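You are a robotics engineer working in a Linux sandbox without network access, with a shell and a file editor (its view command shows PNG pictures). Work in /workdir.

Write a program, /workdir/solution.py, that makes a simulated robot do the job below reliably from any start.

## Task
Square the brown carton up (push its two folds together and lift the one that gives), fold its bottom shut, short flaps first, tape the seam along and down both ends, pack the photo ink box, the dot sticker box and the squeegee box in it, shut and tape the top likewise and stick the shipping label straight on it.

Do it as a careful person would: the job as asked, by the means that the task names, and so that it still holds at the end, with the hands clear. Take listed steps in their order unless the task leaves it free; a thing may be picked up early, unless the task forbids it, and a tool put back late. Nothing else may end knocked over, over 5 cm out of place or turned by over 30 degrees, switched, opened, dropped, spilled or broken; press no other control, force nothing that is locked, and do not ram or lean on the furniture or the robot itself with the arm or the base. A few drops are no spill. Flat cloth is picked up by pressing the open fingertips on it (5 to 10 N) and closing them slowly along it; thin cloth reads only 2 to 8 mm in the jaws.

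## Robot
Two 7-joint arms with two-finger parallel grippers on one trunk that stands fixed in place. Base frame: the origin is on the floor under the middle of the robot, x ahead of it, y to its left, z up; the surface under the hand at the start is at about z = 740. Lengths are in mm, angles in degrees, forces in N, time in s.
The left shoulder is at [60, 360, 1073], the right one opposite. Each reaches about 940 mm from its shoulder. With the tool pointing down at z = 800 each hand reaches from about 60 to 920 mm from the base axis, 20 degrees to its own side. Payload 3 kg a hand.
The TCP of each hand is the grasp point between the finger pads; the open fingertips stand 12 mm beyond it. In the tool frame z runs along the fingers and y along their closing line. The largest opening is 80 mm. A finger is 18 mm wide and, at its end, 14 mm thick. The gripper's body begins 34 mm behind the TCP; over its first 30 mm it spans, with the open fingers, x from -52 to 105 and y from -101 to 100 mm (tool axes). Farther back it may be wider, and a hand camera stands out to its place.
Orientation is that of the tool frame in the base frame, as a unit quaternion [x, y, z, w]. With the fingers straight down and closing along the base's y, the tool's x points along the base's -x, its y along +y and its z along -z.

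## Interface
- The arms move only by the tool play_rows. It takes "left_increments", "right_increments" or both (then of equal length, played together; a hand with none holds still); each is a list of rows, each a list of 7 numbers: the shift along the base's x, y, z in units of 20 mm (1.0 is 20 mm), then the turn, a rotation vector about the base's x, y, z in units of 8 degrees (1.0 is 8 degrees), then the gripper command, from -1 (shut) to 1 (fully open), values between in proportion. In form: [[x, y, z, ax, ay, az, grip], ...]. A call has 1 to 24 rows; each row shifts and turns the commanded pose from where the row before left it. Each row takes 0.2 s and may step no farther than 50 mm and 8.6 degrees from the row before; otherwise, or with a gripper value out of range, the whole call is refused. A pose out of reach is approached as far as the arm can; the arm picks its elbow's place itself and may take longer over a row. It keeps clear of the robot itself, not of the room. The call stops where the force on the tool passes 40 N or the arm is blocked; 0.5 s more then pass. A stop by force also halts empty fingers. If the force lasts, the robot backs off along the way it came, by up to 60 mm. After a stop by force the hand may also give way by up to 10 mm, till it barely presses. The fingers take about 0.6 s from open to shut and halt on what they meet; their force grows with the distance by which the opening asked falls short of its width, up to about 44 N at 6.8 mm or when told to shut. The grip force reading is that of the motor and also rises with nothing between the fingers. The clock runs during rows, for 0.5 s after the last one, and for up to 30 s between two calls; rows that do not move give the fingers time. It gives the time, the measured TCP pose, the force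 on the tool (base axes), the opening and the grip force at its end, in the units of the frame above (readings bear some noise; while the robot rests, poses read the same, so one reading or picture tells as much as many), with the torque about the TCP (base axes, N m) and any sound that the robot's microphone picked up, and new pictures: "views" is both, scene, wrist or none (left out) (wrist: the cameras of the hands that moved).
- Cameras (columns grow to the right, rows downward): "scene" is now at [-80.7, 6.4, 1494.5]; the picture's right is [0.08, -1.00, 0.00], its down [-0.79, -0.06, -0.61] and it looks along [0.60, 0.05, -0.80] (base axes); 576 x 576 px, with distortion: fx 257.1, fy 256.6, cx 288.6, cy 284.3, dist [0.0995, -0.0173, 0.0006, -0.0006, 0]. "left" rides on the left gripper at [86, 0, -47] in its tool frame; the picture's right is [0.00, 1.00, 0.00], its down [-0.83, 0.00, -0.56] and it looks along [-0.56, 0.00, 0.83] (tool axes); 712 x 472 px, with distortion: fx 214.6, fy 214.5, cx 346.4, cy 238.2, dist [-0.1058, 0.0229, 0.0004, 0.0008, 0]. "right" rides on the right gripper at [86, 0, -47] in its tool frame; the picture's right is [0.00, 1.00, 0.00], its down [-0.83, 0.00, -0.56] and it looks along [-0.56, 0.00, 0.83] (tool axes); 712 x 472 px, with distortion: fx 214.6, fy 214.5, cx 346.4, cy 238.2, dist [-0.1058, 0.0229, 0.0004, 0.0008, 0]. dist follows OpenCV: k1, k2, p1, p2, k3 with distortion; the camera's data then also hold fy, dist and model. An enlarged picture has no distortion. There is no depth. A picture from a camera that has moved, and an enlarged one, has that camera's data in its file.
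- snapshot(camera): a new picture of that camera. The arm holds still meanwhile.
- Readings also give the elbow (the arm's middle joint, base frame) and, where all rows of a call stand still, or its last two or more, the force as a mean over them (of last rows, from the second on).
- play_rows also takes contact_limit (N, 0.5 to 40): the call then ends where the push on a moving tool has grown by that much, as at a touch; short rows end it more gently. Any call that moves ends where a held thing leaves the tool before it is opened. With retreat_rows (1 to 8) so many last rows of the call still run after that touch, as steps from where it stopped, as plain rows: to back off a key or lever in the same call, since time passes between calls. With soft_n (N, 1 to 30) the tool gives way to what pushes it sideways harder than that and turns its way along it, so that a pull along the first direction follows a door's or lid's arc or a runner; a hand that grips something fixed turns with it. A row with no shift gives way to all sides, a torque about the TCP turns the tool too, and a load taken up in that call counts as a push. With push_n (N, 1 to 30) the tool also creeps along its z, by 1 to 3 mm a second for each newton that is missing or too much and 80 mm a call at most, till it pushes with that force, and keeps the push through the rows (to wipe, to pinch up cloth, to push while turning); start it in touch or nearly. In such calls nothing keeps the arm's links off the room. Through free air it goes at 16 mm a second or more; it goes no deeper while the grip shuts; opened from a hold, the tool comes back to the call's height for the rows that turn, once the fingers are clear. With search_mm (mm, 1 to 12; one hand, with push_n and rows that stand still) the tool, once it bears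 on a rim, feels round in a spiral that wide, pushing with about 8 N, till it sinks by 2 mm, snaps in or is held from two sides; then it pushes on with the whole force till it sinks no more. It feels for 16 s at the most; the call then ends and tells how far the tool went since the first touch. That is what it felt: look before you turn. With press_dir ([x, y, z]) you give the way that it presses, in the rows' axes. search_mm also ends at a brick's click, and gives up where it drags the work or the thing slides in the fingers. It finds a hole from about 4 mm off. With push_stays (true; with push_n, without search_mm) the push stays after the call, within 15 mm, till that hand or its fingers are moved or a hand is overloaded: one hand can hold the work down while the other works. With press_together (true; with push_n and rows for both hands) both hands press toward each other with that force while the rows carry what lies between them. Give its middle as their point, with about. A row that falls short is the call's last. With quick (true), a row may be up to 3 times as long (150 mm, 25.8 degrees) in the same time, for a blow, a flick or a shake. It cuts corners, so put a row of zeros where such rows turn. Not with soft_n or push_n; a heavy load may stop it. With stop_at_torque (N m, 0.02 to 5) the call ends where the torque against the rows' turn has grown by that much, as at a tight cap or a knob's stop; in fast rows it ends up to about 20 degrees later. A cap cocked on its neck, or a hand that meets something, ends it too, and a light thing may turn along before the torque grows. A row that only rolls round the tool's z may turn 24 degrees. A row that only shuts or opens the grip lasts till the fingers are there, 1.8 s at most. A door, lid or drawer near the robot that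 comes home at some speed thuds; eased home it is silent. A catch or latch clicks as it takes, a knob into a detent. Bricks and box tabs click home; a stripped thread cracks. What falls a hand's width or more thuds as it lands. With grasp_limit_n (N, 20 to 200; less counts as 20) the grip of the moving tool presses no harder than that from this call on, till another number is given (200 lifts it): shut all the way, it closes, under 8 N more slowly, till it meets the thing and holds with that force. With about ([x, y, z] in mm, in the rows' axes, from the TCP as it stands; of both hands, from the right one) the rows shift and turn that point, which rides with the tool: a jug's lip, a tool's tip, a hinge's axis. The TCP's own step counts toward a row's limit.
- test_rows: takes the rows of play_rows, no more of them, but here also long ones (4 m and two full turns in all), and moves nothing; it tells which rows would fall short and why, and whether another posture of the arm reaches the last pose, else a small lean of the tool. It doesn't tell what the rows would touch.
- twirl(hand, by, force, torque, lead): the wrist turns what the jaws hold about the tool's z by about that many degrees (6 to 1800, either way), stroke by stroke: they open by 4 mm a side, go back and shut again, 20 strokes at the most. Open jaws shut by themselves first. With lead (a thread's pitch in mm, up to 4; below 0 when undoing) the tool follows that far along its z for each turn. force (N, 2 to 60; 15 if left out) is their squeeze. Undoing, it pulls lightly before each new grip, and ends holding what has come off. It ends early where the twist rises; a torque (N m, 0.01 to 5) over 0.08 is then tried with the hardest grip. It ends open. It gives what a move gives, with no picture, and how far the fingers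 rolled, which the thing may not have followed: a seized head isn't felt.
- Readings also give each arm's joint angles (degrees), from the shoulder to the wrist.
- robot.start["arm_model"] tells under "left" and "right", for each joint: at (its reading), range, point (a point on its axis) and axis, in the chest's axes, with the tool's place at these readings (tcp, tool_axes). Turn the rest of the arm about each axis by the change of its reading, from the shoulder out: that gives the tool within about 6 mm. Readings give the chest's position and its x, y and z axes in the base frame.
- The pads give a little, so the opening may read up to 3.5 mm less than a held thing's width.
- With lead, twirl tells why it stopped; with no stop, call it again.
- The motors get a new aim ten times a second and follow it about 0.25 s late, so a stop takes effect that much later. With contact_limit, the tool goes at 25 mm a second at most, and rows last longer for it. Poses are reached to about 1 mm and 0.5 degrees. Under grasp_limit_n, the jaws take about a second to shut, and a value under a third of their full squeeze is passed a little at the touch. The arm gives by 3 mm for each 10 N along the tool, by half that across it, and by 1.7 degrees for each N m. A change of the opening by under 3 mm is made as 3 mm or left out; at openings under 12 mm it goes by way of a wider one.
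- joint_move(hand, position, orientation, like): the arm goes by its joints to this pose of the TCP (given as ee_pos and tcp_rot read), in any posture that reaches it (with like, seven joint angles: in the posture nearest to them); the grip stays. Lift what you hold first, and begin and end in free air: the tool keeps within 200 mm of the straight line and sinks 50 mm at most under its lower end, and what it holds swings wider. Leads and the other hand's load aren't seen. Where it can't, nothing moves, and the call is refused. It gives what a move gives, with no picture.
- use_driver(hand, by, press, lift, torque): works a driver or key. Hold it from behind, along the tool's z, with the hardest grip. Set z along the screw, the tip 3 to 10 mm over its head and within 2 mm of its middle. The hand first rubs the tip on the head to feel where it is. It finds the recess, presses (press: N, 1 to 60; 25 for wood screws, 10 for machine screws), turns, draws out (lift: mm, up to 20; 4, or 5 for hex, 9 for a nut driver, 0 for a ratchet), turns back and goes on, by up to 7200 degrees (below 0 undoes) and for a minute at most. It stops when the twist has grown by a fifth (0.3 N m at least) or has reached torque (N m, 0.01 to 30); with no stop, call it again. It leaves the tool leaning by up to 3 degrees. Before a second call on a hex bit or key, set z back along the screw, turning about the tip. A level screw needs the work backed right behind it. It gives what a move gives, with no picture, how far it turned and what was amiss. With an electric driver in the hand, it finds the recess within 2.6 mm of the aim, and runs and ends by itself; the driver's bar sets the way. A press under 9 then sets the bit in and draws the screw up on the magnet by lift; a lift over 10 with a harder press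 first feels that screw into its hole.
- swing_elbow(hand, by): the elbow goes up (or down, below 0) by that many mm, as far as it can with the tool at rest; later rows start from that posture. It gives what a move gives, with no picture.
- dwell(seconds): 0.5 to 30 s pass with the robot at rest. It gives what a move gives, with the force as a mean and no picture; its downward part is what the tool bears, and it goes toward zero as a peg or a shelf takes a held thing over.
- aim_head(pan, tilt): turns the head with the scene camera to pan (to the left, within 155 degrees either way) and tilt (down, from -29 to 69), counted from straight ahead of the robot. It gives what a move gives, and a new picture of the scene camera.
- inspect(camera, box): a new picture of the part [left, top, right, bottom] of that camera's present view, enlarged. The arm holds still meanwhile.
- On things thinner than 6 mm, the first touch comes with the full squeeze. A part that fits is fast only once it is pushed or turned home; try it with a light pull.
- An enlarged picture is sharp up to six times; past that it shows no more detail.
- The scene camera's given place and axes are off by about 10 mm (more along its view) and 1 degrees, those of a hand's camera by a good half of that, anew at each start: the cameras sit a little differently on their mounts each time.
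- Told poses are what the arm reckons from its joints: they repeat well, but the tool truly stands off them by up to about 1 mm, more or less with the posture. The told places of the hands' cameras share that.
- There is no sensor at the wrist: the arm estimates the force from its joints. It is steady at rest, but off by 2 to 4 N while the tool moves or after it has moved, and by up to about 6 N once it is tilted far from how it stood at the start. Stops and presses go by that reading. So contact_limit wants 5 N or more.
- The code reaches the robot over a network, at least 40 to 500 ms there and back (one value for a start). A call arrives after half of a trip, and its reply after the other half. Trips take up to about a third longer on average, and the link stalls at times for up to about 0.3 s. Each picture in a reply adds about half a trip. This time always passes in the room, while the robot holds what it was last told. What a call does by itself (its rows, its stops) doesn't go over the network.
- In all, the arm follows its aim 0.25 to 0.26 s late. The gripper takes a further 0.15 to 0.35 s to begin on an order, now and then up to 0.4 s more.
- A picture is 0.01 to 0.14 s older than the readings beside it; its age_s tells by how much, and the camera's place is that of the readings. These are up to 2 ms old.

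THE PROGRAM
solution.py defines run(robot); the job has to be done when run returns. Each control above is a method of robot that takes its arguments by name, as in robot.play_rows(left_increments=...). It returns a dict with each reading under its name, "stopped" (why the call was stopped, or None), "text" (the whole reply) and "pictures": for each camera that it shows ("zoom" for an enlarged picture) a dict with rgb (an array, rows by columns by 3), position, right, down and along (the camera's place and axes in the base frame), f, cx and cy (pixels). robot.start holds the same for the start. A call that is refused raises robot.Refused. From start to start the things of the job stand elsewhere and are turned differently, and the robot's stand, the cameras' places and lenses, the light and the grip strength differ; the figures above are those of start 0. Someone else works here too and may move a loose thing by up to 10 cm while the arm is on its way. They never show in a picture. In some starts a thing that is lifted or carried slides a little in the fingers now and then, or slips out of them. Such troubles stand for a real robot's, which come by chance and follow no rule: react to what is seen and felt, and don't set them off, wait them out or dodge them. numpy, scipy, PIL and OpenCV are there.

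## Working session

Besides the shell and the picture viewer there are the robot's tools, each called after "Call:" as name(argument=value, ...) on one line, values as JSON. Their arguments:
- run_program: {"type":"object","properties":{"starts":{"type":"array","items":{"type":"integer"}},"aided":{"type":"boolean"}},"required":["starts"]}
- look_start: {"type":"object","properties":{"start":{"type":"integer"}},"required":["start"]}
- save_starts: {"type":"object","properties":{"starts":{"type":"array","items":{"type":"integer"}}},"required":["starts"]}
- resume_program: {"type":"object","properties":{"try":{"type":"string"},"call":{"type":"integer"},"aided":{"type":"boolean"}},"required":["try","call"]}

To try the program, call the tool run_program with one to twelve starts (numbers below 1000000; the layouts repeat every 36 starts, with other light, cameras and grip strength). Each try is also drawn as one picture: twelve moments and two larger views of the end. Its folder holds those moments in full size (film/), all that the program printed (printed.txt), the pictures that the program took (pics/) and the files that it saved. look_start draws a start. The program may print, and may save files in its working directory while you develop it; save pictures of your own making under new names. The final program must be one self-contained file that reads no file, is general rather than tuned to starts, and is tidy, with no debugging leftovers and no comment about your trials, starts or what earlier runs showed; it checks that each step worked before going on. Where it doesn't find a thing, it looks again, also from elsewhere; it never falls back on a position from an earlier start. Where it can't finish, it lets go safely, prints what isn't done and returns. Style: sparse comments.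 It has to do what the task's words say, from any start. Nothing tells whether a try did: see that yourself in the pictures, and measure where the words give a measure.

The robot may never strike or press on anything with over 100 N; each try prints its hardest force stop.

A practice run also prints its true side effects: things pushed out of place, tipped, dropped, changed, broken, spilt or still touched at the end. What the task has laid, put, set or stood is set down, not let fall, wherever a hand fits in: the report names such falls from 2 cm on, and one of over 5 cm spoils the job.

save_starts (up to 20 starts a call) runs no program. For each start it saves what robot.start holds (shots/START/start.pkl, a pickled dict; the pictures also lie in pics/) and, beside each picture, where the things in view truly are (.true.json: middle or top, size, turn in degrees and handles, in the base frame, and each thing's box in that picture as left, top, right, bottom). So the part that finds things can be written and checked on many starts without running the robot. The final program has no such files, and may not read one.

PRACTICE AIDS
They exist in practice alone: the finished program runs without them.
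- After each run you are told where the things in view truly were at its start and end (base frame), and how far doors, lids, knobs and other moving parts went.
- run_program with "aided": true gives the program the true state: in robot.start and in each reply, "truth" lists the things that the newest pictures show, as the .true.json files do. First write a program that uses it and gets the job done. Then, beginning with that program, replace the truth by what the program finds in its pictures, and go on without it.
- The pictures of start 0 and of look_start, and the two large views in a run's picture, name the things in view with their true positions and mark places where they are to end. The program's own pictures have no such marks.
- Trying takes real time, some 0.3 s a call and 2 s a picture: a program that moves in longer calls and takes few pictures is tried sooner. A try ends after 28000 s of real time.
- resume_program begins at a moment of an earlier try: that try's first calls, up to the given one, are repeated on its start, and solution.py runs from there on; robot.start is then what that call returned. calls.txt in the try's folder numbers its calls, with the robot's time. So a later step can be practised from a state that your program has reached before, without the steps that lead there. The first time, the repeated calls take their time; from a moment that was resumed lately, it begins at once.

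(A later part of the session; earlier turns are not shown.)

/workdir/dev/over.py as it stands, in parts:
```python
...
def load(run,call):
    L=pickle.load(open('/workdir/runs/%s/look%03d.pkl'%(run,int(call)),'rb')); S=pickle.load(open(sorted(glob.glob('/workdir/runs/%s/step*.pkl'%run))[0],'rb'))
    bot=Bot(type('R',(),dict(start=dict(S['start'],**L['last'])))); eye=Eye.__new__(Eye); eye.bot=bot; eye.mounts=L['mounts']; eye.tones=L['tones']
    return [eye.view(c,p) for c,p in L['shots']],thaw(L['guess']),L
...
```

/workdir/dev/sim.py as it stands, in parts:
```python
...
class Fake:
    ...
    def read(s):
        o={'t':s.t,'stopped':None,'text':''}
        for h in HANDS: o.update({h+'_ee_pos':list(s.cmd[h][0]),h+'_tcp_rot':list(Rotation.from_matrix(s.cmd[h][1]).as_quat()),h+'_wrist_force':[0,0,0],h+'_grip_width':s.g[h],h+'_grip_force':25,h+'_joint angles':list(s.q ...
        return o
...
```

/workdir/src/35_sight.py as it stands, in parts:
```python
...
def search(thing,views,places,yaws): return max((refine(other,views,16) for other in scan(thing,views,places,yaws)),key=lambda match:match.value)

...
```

View /workdir/pics/m.png

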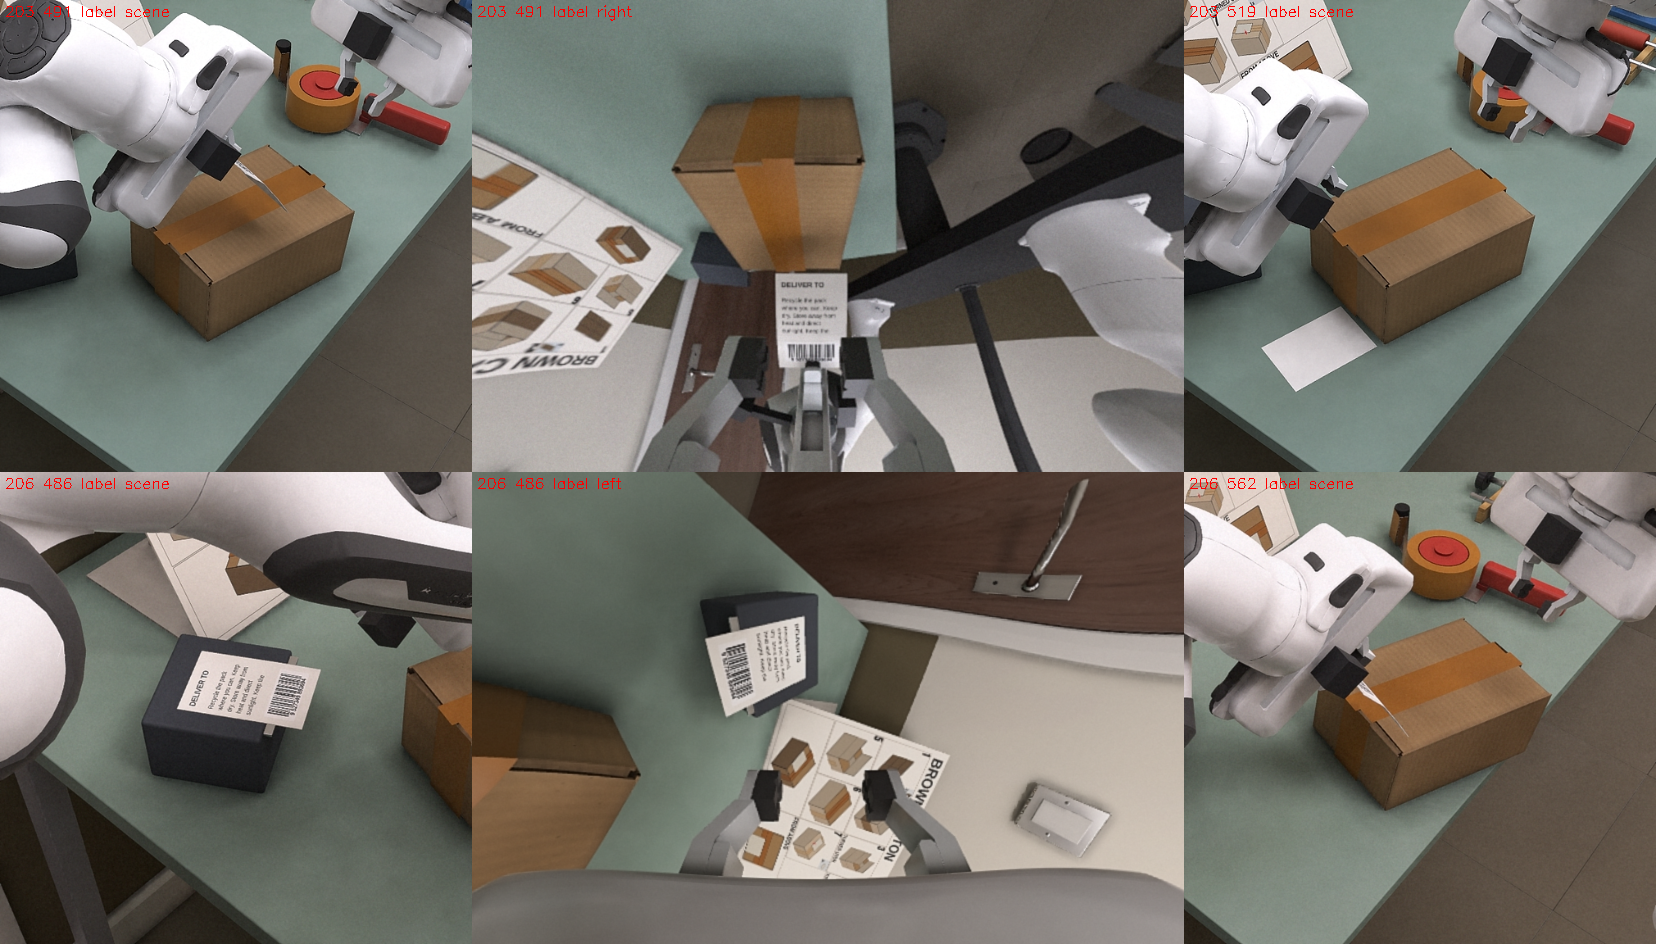

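```bash
cd /workdir && python3 - <<'EOF'
import pickle,glob,re,numpy as np
for d in sorted(glob.glob('/workdir/runs/074_*')+glob.glob('/workdir/runs/079_*')+glob.glob('/workdir/runs/080_*')):
    T=open(d+'/dev.txt').read().split('\n'); idx=[i for i,l in enumerate(T) if 'look' in l and ' label [' in l]
    if not idx: continue
    i=idx[0]; rows=[l for l in T[:i] if re.match(r'\d+ play',l)][-21:]
    n=int(rows[0].split()[0])
    looks=sorted(f for f in glob.glob(d+'/look*.pkl') if int(f[-7:-4])<n+1); L=pickle.load(open(looks[-1],'rb')); t=L['truth'].get('shipping label')
    from scipy.spatial.transform import Rotation as Ro
    R=Ro.from_quat(L['last']['left_tcp_rot']).as_matrix(); rel=(np.array(t['centre'])-L['last']['left_ee_pos'])@R if t else 0
    g=lambda l:re.search(r'e\[[^]]*\] F\[[^]]*\]',l).group(0).replace(', ',',')
    print(d[-3:],'gf%.0f'%L['last']['left_grip_force'],np.round(rel),g(rows[1]),g(rows[3]),g(rows[6]),'|',T[i].split('|')[1][:40])
EOF
```

```text
114 gf22 [ 2. -9. 55.] e[-0.7,-2.1,3.6] F[0,-1,11] e[0.5,-0.4,3.2] F[0,-1,5] e[1.2,-0.7,3.3] F[0,0,3] |  192/0 sure err[-1.2, -1.1] -0.3 tilt0
115 gf46 [ 1. -8. 57.] e[1.2,-1.1,4.2] F[2,-3,10] e[-0.4,0.1,3.5] F[-3,0,9] e[-0.4,-0.1,3.2] F[-2,1,9] |  191/0 sure err[0.2, -0.8] -0.4 tilt0
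118 gf37 [ 2. -8. 57.] e[-1.0,-0.3,3.9] F[0,-3,10] e[0.5,0.5,1.8] F[-4,-1,3] e[0.3,0.3,2.3] F[-2,-1,4] |  190/0 sure err[0.5, -0.3] -0.1 tilt0
119 gf32 [ 1. -7. 57.] e[-1.8,-1.2,4.4] F[0,-4,5] e[-0.1,-0.2,3.5] F[-3,-1,11] e[0.0,-0.3,3.5] F[-2,-1,12] |  185/0 sure err[0.5, -0.4] -0.4 tilt0
120 gf35 [ 0. -8. 57.] e[-1.1,-2.4,5.6] F[-1,-1,6] e[-0.2,1.2,3.4] F[-2,2,6] e[-0.1,0.4,3.2] F[0,0,3] |  167/0 sure err[-0.3, 0.0] 0.1 tilt0
121 gf38 [ 0. -8. 57.] e[1.1,-0.1,4.0] F[2,-2,9] e[0.9,-0.0,3.3] F[-2,-3,6] e[0.4,-0.4,3.0] F[-2,-3,9] |  172/0 sure err[0.3, -0.9] 0.1 tilt0
123 gf32 [ 1. -7. 59.] e[0.7,0.4,3.5] F[1,-3,10] e[0.7,0.4,3.7] F[-3,-1,8] e[0.6,-0.4,3.7] F[1,-1,8] |  165/0 sure err[0.4, 0.2] -0.1 tilt0
111 gf21 [-0. -7. 57.] e[-1.2,1.3,3.7] F[0,0,9] e[0.3,0.7,2.8] F[1,0,6] e[0.2,1.1,2.6] F[0,-1,7] |  189/0 sure err[0.3, -0.2] -0.0 tilt0
149 gf21 [ 0. -8. 55.] e[0.4,-1.5,3.3] F[3,-3,5] e[-1.2,-0.4,2.9] F[0,0,8] e[-1.1,-0.4,3.0] F[-2,-1,7] |  171/0 sure err[0.2, -0.5] -0.3 tilt0
150 gf32 [ 1. -8. 56.] e[1.3,-0.2,4.2] F[-2,0,7] e[0.2,0.5,3.0] F[1,0,6] e[-0.0,0.0,2.9] F[0,2,7] |  192/0 sure err[-0.2, -0.9] -0.0 tilt0
153 gf42 [ 0. -7. 58.] e[0.4,-1.2,4.1] F[-1,-5,4] e[0.3,0.2,3.4] F[0,1,12] e[0.5,-0.2,2.8] F[0,2,11] |  199/0 sure err[-1.5, -0.5] 0.1 tilt0
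158 gf36 [ 1. -8. 55.] e[0.7,-1.6,3.2] F[0,-2,7] e[0.0,0.0,3.0] F[-1,-1,5] e[-0.2,0.1,2.8] F[-1,0,6] |  169/0 sure err[0.4, -0.4] -0.2 tilt0
161 gf41 [ 2. -8. 57.] e[0.8,-0.3,4.1] F[0,-1,8] e[-0.5,-0.7,2.9] F[0,1,3] e[-0.9,-0.5,2.6] F[-1,1,6] |  174/0 sure err[0.4, -1.1] -0.0 tilt0
168 gf24 [-1. -7. 57.] e[-1.2,-1.1,4.2] F[2,4,9] e[0.7,0.2,3.0] F[0,-2,6] e[0.5,-0.2,3.1] F[-2,-2,6] |  188/0 sure err[-1.0, 0.2] 0.3 tilt0
180 gf24 [-1. -8. 57.] e[0.7,-0.1,3.5] F[-1,-3,6] e[-0.5,0.3,3.3] F[-2,0,9] e[-0.3,0.4,3.2] F[-3,0,8] |  182/0 sure err[-0.3, -0.1] 0.1 tilt0
181 gf27 [-1. -6. 56.] e[0.5,-1.1,4.0] F[2,-1,9] e[-0.2,0.5,2.9] F[-1,0,6] e[-0.5,-0.0,2.8] F[-1,-1,6] |  158/0 sure err[1.3, 0.8] -0.3 tilt0
188 gf40 [ 1. -8. 57.] e[0.3,-0.4,4.9] F[2,0,3] e[-1.1,0.8,2.8] F[-1,-1,8] e[-1.0,0.7,3.2] F[-1,-2,8] |  186/0 sure err[0.8, -1.5] 0.1 tilt0
198 gf38 [ 2. -7. 55.] e[-1.0,-1.3,3.8] F[1,0,8] e[-0.2,1.8,4.9] F[-2,2,14] e[-0.3,1.0,4.6] F[-3,-1,14] |  148/0 sure err[-0.3, -0.7] -0.5 tilt0
199 gf24 [ 0. -8. 57.] e[0.2,0.2,3.6] F[0,1,9] e[0.4,0.5,3.1] F[0,-1,4] e[0.5,0.4,3.1] F[0,-3,5] |  173/0 sure err[0.4, -0.5] -0.0 tilt0
201 gf26 [ 1. -8. 57.] e[-0.9,-1.3,4.3] F[1,2,9] e[-0.2,0.6,2.9] F[-3,-3,10] e[-0.6,0.7,2.7] F[-1,-2,9] |  168/0 sure err[0.6, 0.1] -0.0 tilt0
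202 gf43 [ 2. -7. 57.] e[1.2,-1.5,4.2] F[5,-5,8] e[-0.7,-0.5,3.1] F[-3,-2,9] e[-0.5,0.0,3.3] F[0,-1,5] |  190/0 sure err[-0.6, -0.8] 0.6 tilt0
203 gf26 [ 1. -7. 57.] e[0.5,-0.9,3.7] F[0,-4,9] e[-0.5,0.4,2.3] F[-2,0,2] e[1.0,-4.2,3.2] F[3,-6,2] |  0/0 UNSURE err[-3.0, -170.1] -1.4 tilt1
205 gf33 [-0. -8. 58.] e[0.8,-0.6,4.6] F[2,2,8] e[-0.3,0.1,3.7] F[-1,4,11] e[0.2,-1.4,3.5] F[-2,1,12] |  192/0 sure err[0.0, 0.4] 0.2 tilt0
206 gf38 [ 2. -9. 57.] e[-0.1,0.3,4.5] F[0,-3,10] e[-0.7,-0.7,2.6] F[-1,1,6] e[0.1,-2.5,2.6] F[1,-2,6] |  2/0 UNSURE err[10.0, -132.6] 2.2 tilt55
207 gf35 [ 1. -7. 56.] e[-0.9,0.4,3.9] F[3,0,12] e[-0.1,-0.3,3.3] F[-1,-2,7] e[-0.5,0.1,3.1] F[0,-1,7] |  191/0 sure err[-0.4, -0.9] -0.3 tilt0
```

```bash
cd /workdir && wc -l src/*.py && cat src/70_label.py
```

```text
   97 src/00_base.py
  239 src/10_arm.py
  122 src/20_things.py
  113 src/30_poses.py
  230 src/35_sight.py
  192 src/40_job.py
   96 src/50_tape.py
   44 src/55_fallen.py
  144 src/60_pack.py
   38 src/70_label.py
   76 src/90_run.py
 1391 total

    def make_room(self,feeder):
        """Slides the carton out of the way of the hand that fetches the label."""
        k=self.carton; passing=[feeder_hand(feeder,1,x,z,40) for x,z in ((-20,0),(-25,72))]; spot=k.middle-self.corner
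        if clearance(passing,k.plates())>8: return
        def steps(c): return [clamp_hands(c.middle+Z*70,c.yaw,180,-46,-30),dict(left=lay_hand(c,1,39,12),right=dab_hand(c,-45,0))]
        self.slide(self.choose((spot@self.along+15,spot@self.back),lambda middle:k.like(middle=middle),steps,passing=passing))
    def bare_shares(self,feeder,views):
        """How much of the label's place on the feeder shows dark, by view."""
        points=[feeder.middle+spin(feeder.yaw)@vec(x,y,LABEL_HEIGHT) for x in range(-30,31,10) for y in range(-35,26,10)]
        return shares(views,np.array(points),Z,lambda tone:tone[:,2]<-0.5)
    def label(self):
        """Peels the label off the feeder by its free end, lays it along the near top flap, far end first, and presses it down."""
        k=self.carton; bot=self.bot; feeder=self.blocks['label feeder']; self.look(feeder)
        expect(min(self.bare_shares(feeder,self.views),default=0)<0.45,'there is no label on the feeder'); self.make_room(feeder)
        def fetch(*where): return dict(left=feeder_hand(feeder,*where))
        def lay(*where): return dict(left=lay_hand(k,*where))
        def press(*where): return dict(right=dab_hand(k,*where))
        def path(side):
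            carry=[fetch(side,16,0),fetch(side,-40,170),lay(side,60,130),lay(side,39,12),press(-45,0),lay(side,160,120),press(48,0)]
            return [{**fetch(side,-20,0,40),**press(-120,120)}]+carry
        sides=[side for side in (1,-1) if side>0 or clearance([feeder_hand(feeder,side,-20,0,40)],k.plates())>8]
        side=bot.best([(path(side),side) for side in sides],self.ceiling)[1]
        self.hover(feeder,lambda:path(side))
        bot.go(fetch(side,16,0,40),step=10); bot.go(fetch(side,16,5),hold=3)
        for x,z in ((12,12),(4,24),(-6,42),(-25,72)): bot.go(fetch(side,x,z),step=8)
        bot.go(fetch(side,-40,170),step=20)
        expect(bot.width('left')>0.15 or max(self.bare_shares(feeder,self.eye.views(feeder)),default=1)>0.45,'the label has stayed on the feeder')
        bot.go(lay(side,60,130),step=30,swing=6); self.look(k)
        for where in ((20,100,40),(8,78,40),(14,66,40),(26,45,40),(36,25,42),(39,14,45)): bot.go(lay(side,*where),step=8)
        def dab(along):
            bot.go(press(along,12)); bot.go(press(along,-2.5),step=6)
        dab(-45); bot.go(press(-45,12)); dab(-18)
        bot.go(lay(side,39,22,45,16),hold=2); bot.go(lay(side,80,24,45,16),step=6); bot.go(lay(side,160,120,45,16))
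        for last,along in ((-18,4),(4,26),(26,48)): bot.go(press(last,12)); dab(along)
        bot.go(press(48,20)); bot.go(press(-60,110)); self.look(k)
        label=Label(k.at(0,-36),k.yaw+90); match=locate(label,self.eye.views(label,60))
        expect(match.sure and match.thing.near(label,25,6),'the label is not straight on the carton')
```

```bash
cd /workdir && cat src/30_poses.py && cat src/20_things.py
```

```text
def both(pose): return {h:pose(h) for h in HANDS}
def right_only(poses): return [dict(right=pose) for pose in poses]

def camera_hand(target,toward,tilt,distance):
    """The hand's camera looks at the target from that far, tipped from the vertical toward a level direction."""
    R=lean(toward,tilt-34)
    return target-distance*(toward*sin(tilt)-Z*cos(tilt))-R@vec(86,0,-47),R,80

ASIDE=dict(left=(vec(420,390,1160),lean(heading(10),15),80),right=(vec(480,-520,1060),lean(heading(25),10),80))

def drag_hands(k,z): return dict(left=(k.middle+k.left*55+Z*z,lean(-k.left,8),0),right=(k.middle-k.left*180+Z*z,lean(k.left,0,False),0))

def fold_hands(k,angle,squeeze=None,z=0,lag=False):
    """A fingertip edge in the crease of each fold of the lying carton, where a squeeze opens it best; the right one carries its fold up."""
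    u=-k.left; x=80*np.clip((angle-25)/65,0,1)**1.3; late=np.clip((angle-45)/45,0,1); early=np.interp(angle,[14,45],[1,0])
    if squeeze is None: squeeze=np.interp(angle,[8,25,40],[9,3,0])
    if lag: x,late,early=80,1,0
    tilt=4+30*late+2*(1-early); L,R=lean(u,tilt),lean(-u,18*early-4,False)
    left=k.middle+u*(x+0.8*squeeze-105)+Z*(1.9+18*sin(tilt)+np.interp(angle,[2,6,30],[0,2,3])+z)
    right=k.middle+u*(x-1.2*squeeze+105+150*cos(angle))+Z*(150*sin(angle)-3+6.3*early-8*late+z)
    return dict(left=(left-12*L[:,2]+9*L[:,0],L,50),right=(right-12*R[:,2]-9*R[:,0],R,50))

def pinch_hands(k,opening=0,z=0,out=75):
    """Each hand on one long flap of the upturned carton."""
    wall=75*(k.far*sin(k.skew)-k.left*cos(k.skew))+1.75*k.far
    return both(lambda h:(k.middle-SIDE[h]*(wall-k.left*out)+Z*(240+z),lean(-k.left*SIDE[h],28),opening))

def short_hands(k,x,z):
    """The back of a finger x inside each short flap's crease."""
    def hand(h):
        inward=-SIDE[h]*k.left; R=frame(inward*sin(10)-Z*cos(10),-k.far)
        return k.at(0,0,z-4.5)+inward*(x-105)-40*(inward*cos(10)+Z*sin(10))-12*R[:,2],R,80
    return both(hand)

def hold_hand(k,z): return tip(k.at(0,-42,z),lean(k.far,8),80)
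def far_hand(k,across,z): return tip(k.at(70,across,z),lean(spin(np.interp(across,[65,150],[45,60]))@-k.far,45))
def near_hand(k,across,z): return tip(k.at(-50,-across,z),lean(k.far,12))
def straddle_hand(k,z): return tip(k.at(52,0,z),lean(spin(45)@-k.far,45),70)
def beside_hand(k,z): return tip(k.at(40,60,z),lean(spin(25)@-k.far,40))

def long_arc(angle):
    flared=[(165,22),(158,22),(150,22),(141,27),(133,32),(120,42),(107,52)] if angle<-8 else [(130,57),(118,57),(106,57)]
    return flared+[(95,57),(85,57),(75,55),(65,50),(56,41),(49,31),(44,20),(40,9),(38,2),(38,-1)]

def long_steps(k):
    far,near=long_arc(k.flaps[2]),long_arc(k.flaps[3])
    steps=[dict(left=far_hand(k,*far[0]),right=hold_hand(k,100)),dict(right=hold_hand(k,-21))]+[dict(left=far_hand(k,*p)) for p in far[::3]]
    steps+=right_only([hold_hand(k,100),near_hand(k,near[0][0],90),near_hand(k,*near[0]),near_hand(k,*near[-1])])
    return steps+[dict(left=straddle_hand(k,-6))]

def gun_hand(k,grip,along,up,pitch,pry=0):
    """The right hand's pose for the roller's axle over the seam, with the handle ahead and pitched up. The hand is pitched more by the angle that the gun pries the jaws."""
    x=-cos(pitch)*k.left-sin(pitch)*Z; y=-sin(pitch)*k.left+cos(pitch)*Z; axes=np.column_stack([x,y,np.cross(x,y)])
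    return k.at(along,0,up+1.75)+axes@(grip[0]-Gun.ROLLER),axes@spin(-pry)@grip[1],0

def roller_hand(k,grip,run,pitch,press,pry=0,drag=2):
    """The same for a point run mm along the tape from mid seam, aimed so that the yielding arm presses with that force."""
    end=np.sign(run); over=abs(run)-108.5; normal=heading(90-end*90*np.clip(over/20,0,1))[:2]
    axle=vec(end*min(abs(run),108.5),-max(over-20,0))+12*normal
    force=press*normal-drag*vec(normal[1],-normal[0])
    lever=200*vec(-sin(pitch),cos(pitch))-33*vec(cos(pitch),sin(pitch))
    along,up=axle-0.25*(force-(0,3.5))-4.4e-5*(force@lever-315*cos(pitch))*lever
    return gun_hand(k,grip,along,up,pitch,pry)

def tape_steps(k,grip):
    first=[(-150,20,92),(-112,-52,97),(-112,5,97),(-105,9,80),(-40,10,80)]; rest=[(110,9,75),(135,14,60),(130,-4,24),(114,-58,20),(195,-10,55),(170,70,75),(0,90,85)]
    steps=right_only(gun_hand(k,grip,*p) for p in first)+[dict(left=p) for p in (straddle_hand(k,25),beside_hand(k,20),beside_hand(k,-8))]
    return steps+right_only(gun_hand(k,grip,*p) for p in rest)

def lay_gun_poses(gun,side):
    """The gun hangs by its end; the hand tips it so that it won't stand on its roller, and draws it out flat."""
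    toward=heading(gun.yaw)
    arc=[(100,375,0),(250,345,45),(250,295,45),(200,277,45),(140,247,45),(80,195,45),(35,130,45),(8,60,30),(0,20,30),(0,2,30)]
    return [(gun.at(Gun.END)+toward*x+Z*z,lean(toward,tilt,side),0) for x,z,tilt in arc]

def clamp_hands(middle,yaw,turned,tilt,squeeze):
    """Both hands' open fingertips on the end walls of a carton that is turned about its seam."""
    up=turn(-heading(yaw),turned)@Z
    def hand(h):
        inward=SIDE[h]*heading(yaw); R=frame(inward*cos(tilt)-up*sin(tilt),-up)
        return middle-inward*(108.5-squeeze+9*abs(sin(tilt)))-12*R[:,2],R,80
    return both(hand)

def flare_hands(k,long,angle,z=0):
    """A finger inside each short or each long flap; of the long ones the left hand takes the near one."""
    def hand(h):
        out,R=SIDE[h]*k.left,lean(k.far,0)
        early=np.interp(angle,[-8,35],[1,0])*long
        if long: out,R=(-k.far,lean(-k.left,38,False)) if h=='left' else (k.far,turn(k.left,-10)@lean(k.left,12))
        point=k.at(15*long+12*early*SIDE[h],0,3.5*long-3.25)+out*(106.75-30*long+54*sin(angle)-2*cos(angle))+Z*(54*cos(angle)+2*sin(angle)+9*abs(R[2,0])+z)
        return point+40*R[:,1]*np.sign(R[:,1]@out)-12*R[:,2],R,80
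    return both(hand)

def label_hand(point,toward,pitch,side,opening):
    """The fingers point toward a level direction and down, one above the other, with the camera on that side."""
    z=toward*cos(pitch)-Z*sin(pitch)
    return point-12*z,frame(z,side*np.cross(Z,toward)),opening

def feeder_hand(feeder,side,x,z,opening=0):
    toward=heading(feeder.yaw+90)
    return label_hand(feeder.middle+toward*(x-82)+Z*(LABEL_HEIGHT+z),toward,40,side,opening)

def lay_hand(k,side,along,z,pitch=45,opening=0): return label_hand(k.at(along,-36,z),-k.left,pitch,side,opening)
def dab_hand(k,along,z): return tip(k.at(along,-36,z),lean(k.left,25),30)

def lifted(grasp,slant,height,opening=None): return shifted(grasp,Z*height+slant*max(height-22,0),opening)

def block_hand(block,angle,tilt,offset=0,roll=0,camera_low=False):
    """A grasp from above, with the fingers tipped toward that angle from the block's length and that far from its middle."""
    toward=heading(block.yaw+angle); R=turn(toward,roll)@lean(toward,tilt,camera_low)
    depth=min(14+27*abs(sin(roll)),block.size[2]-3-9*sin(tilt)-50*abs(sin(roll)))
    return block.middle+Z*(block.base+block.size[2]-depth)+heading(block.yaw+squared(angle))*offset-12*R[:,2],R,80

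CARD=3.5
ITEMS={'photo ink box':(105,42,42),'dot sticker box':(58,56,38),'squeegee box':(90,54,24)}
SIZES={**ITEMS,'label feeder':(120,118,75)}
PAINT=dict(zip(ITEMS,('teal','purple','orange')))
LABEL_HEIGHT=75

class Thing:
    """A camera sees a thing as convex parts, each a colour and its corners. SPREAD is how unsure each of its numbers is."""
    SPREAD=vec(30,30,10)
    PERIOD=360
    def vary(self,by): self.middle,self.yaw=self.middle+vec(by[0],by[1],0),self.yaw+by[2]
    def like(self,**changes):
        other=copy.deepcopy(self); vars(other).update(changes)
        return other
    def near(self,other,mm=12,degrees=6): return norm(self.middle-other.middle)<mm and abs(wrap(self.yaw-other.yaw))<degrees

class Block(Thing):
    """A box that stands on the table, or on something of the given height."""
    PERIOD=180
    def __init__(self,name,middle,yaw,base=0): self.name,self.middle,self.yaw,self.base,self.size=name,on_table(middle),yaw,base,vec(*SIZES[name])
    def box(self): return Box(self.middle+Z*(self.base+self.size[2]/2),spin(self.yaw),self.size/2)
    def boxes(self): return [self.box()]
    def faces(self):
        """The box as it may have come to rest."""
        sizes=sorted(self.size,reverse=True)
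        return [self]+[self.like(size=vec(*sizes[:i],*sizes[i+1:],sizes[i])) for i in range(3) if abs(sizes[i]-self.size[2])>4]
    def parts(self): return [(PAINT[self.name],self.box().corners())]
    def outline(self): return self.box().surface()

class Label(Thing):
    name='label'
    PERIOD=180
    def __init__(self,middle,yaw): self.middle,self.yaw=middle,yaw
    def parts(self): return [('white',Box(self.middle,spin(self.yaw),(38.3,57.5,0)).corners())]

class Feeder(Block):
    PERIOD=360
    def faces(self): return [self]
    def boxes(self): return [self.box(),Box(self.middle-heading(self.yaw+90)*70+Z*(LABEL_HEIGHT-8),spin(self.yaw),(39,14,9))]
    def parts(self):
        back=heading(self.yaw+90); body=Box(self.middle+back*4.5+Z*36.7,spin(self.yaw),(59.3,53.5,36.7))
        return [('dark',body.corners())]+Label(self.middle-back*25.8+Z*LABEL_HEIGHT,self.yaw).parts()

class Carton(Thing):
    """Lying, its middle is that of the wall it lies on. The flaps are the upper ones: left, right, far, near."""
    name='carton'
    SPREAD=vec(30,30,10,8,4,4,4,4)
    PERIOD=180
    def __init__(self,middle,yaw,stance='lying',skew=2,flaps=(0,0,0,0)): self.middle,self.yaw,self.stance,self.skew,self.flaps=on_table(middle),yaw,stance,skew,vec(*flaps)
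    @property
    def left(self): return -heading(self.yaw)
    @property
    def far(self): return heading(self.yaw+90)
    @property
    def top(self): return 178.75 if self.stance=='inverted' else 104.75
    @property
    def ceiling(self): return TABLE+50+(160*sin(self.skew) if self.stance=='lying' else self.top+75*cos(self.flaps).max())
    def at(self,along,across,up=0): return self.middle+self.left*along+self.far*across+Z*(self.top+up)
    def outline(self):
        """Points round its foot."""
        side=-self.left*cos(self.skew)+self.far*sin(self.skew)
        if self.stance=='lying': return self.middle-self.left*75+shell((-180,-126,0),(180,126,10),20)@spin(self.yaw).T
        return self.middle+shell((-108,-78,0),(108,78,10),20)@np.array([self.left,side,Z])
    def vary(self,by):
        super().vary(by)
        if self.skew>10: self.skew+=by[3]
        if self.stance!='lying': self.flaps=self.flaps+by[4:]
    def parts(self):
        parts=[('card',plate.corners()) for plate in self.plates()]
        if self.stance=='upright': parts.append(('card',Box(self.middle+Z*3.5,spin(self.yaw),(103,77,3.4)).corners()))
        return parts
    def plates(self):
        u,v,up,base=-self.left,self.far,Z,self.middle+Z*(self.top-52.5)
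        if self.stance=='lying':
            v,up=Z,-self.far; base=self.middle+u*75*cos(self.skew)+Z*(75*sin(self.skew)+CARD)
        side=u*cos(self.skew)+v*sin(self.skew); out=u*sin(self.skew)-v*cos(self.skew); plates=[]
        walls=[(-105*u-1.3*out,-out,side,76,72.4,0),(105*u+1.3*out,out,side,76,72.4,0),(75*side+1.75*v,v,u,106,102.4,1.75),(-75*side-1.75*v,-v,u,106,102.4,1.75)]
        for (offset,normal,edge,half,flap_half,lift),angle in zip(walls,self.flaps):
            plates.append(Box(base+offset,np.column_stack([normal,edge,up]),(1.75,half,50.75)))
            along=up*cos(angle)-normal*sin(angle); length=37.3+lift/2
            plates.append(Box(base+offset+up*(49+lift)+along*length,np.column_stack([np.cross(edge,along),edge,along]),(1.75,flap_half,length)))
            if self.stance!='upright': plates.append(Box(base+offset-up*(49+lift+length),np.column_stack([normal,edge,up]),(1.75,flap_half,length)))
        return plates

class Gun(Thing):
    """The tape gun. Its x runs from the middle of the handle toward the roller, and z is up where it lies as it should."""
    name='tape gun'
    ROLLER=vec(235,-33,0)
    ROLL=vec(130,26.6,-0.5)
    GRIP=vec(35,0,0),lean(vec(1,0,0),30)
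    END=vec(-38,0,0)
    height,tilt=29,np.eye(3)
    def __init__(self,middle,yaw): self.middle,self.yaw=on_table(middle),yaw
    def pose(self): return self.middle+Z*self.height,spin(self.yaw)@self.tilt
    def at(self,points): return self.pose()[0]+points@self.pose()[1].T
    def faces(self):
        """The gun as it may have come to rest: on either side, or on the edge of its roll."""
        rests=(29,0,0),(23,180,0),(31,-90,21.6)
        return [self.like(height=height,tilt=turn((0,-1,0),pitch)@turn((1,0,0),roll),SPREAD=vec(30,30,10,1.5,1.5,1.5)) for height,roll,pitch in rests]
    def vary(self,by):
        super().vary(by)
        if len(by)>3: self.height,self.tilt=self.height+by[3],Rotation.from_rotvec((by[4],by[5],0),degrees=True).as_matrix()@self.tilt
    def parts(self):
        handle=Box(vec(5.5,0,-0.5),np.eye(3),(64.5,10.2,14.5)).corners(); hub=disc(Gun.ROLL+Z*24*np.sign(self.tilt[2,2]+0.5),36.8,0)
        return [('red',self.at(handle)),('red',self.at(hub)),('tape',self.at(disc(Gun.ROLL,54.3,24)))]
    def boxes(self):
        parts=(Gun.ROLL,(55,55,29)),((0,0,0),(60,12,17)),((160,-20,0),(90,28,29))
        return [Box(self.at(vec(*middle)),self.pose()[1],half) for middle,half in parts]
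    def outline(self): return np.vstack([box.surface() for box in self.boxes()])
    def grasp(self,along=35,tilt=30,camera_low=True,roll=0,up=0):
        axis=heading(self.yaw)
        return self.at(vec(along,0,0))+Z*up,turn(axis,roll)@lean(axis,tilt,camera_low),60

class HeldGun(Gun):
    """The gun in the jaws, where it can slide and turn. The grip is the hand's place and axes in the gun's frame."""
    SPREAD=vec(6,4,4)
    def __init__(self,hand,grip): self.hand,self.grip=hand,grip
    def vary(self,by): self.grip=self.grip[0]+vec(by[0],0,by[1]),turn(vec(0,1,0),by[2])@self.grip[1]
    def pose(self):
        axes=self.hand[1]@self.grip[1].T
        return self.hand[0]-axes@self.grip[0],axes
```

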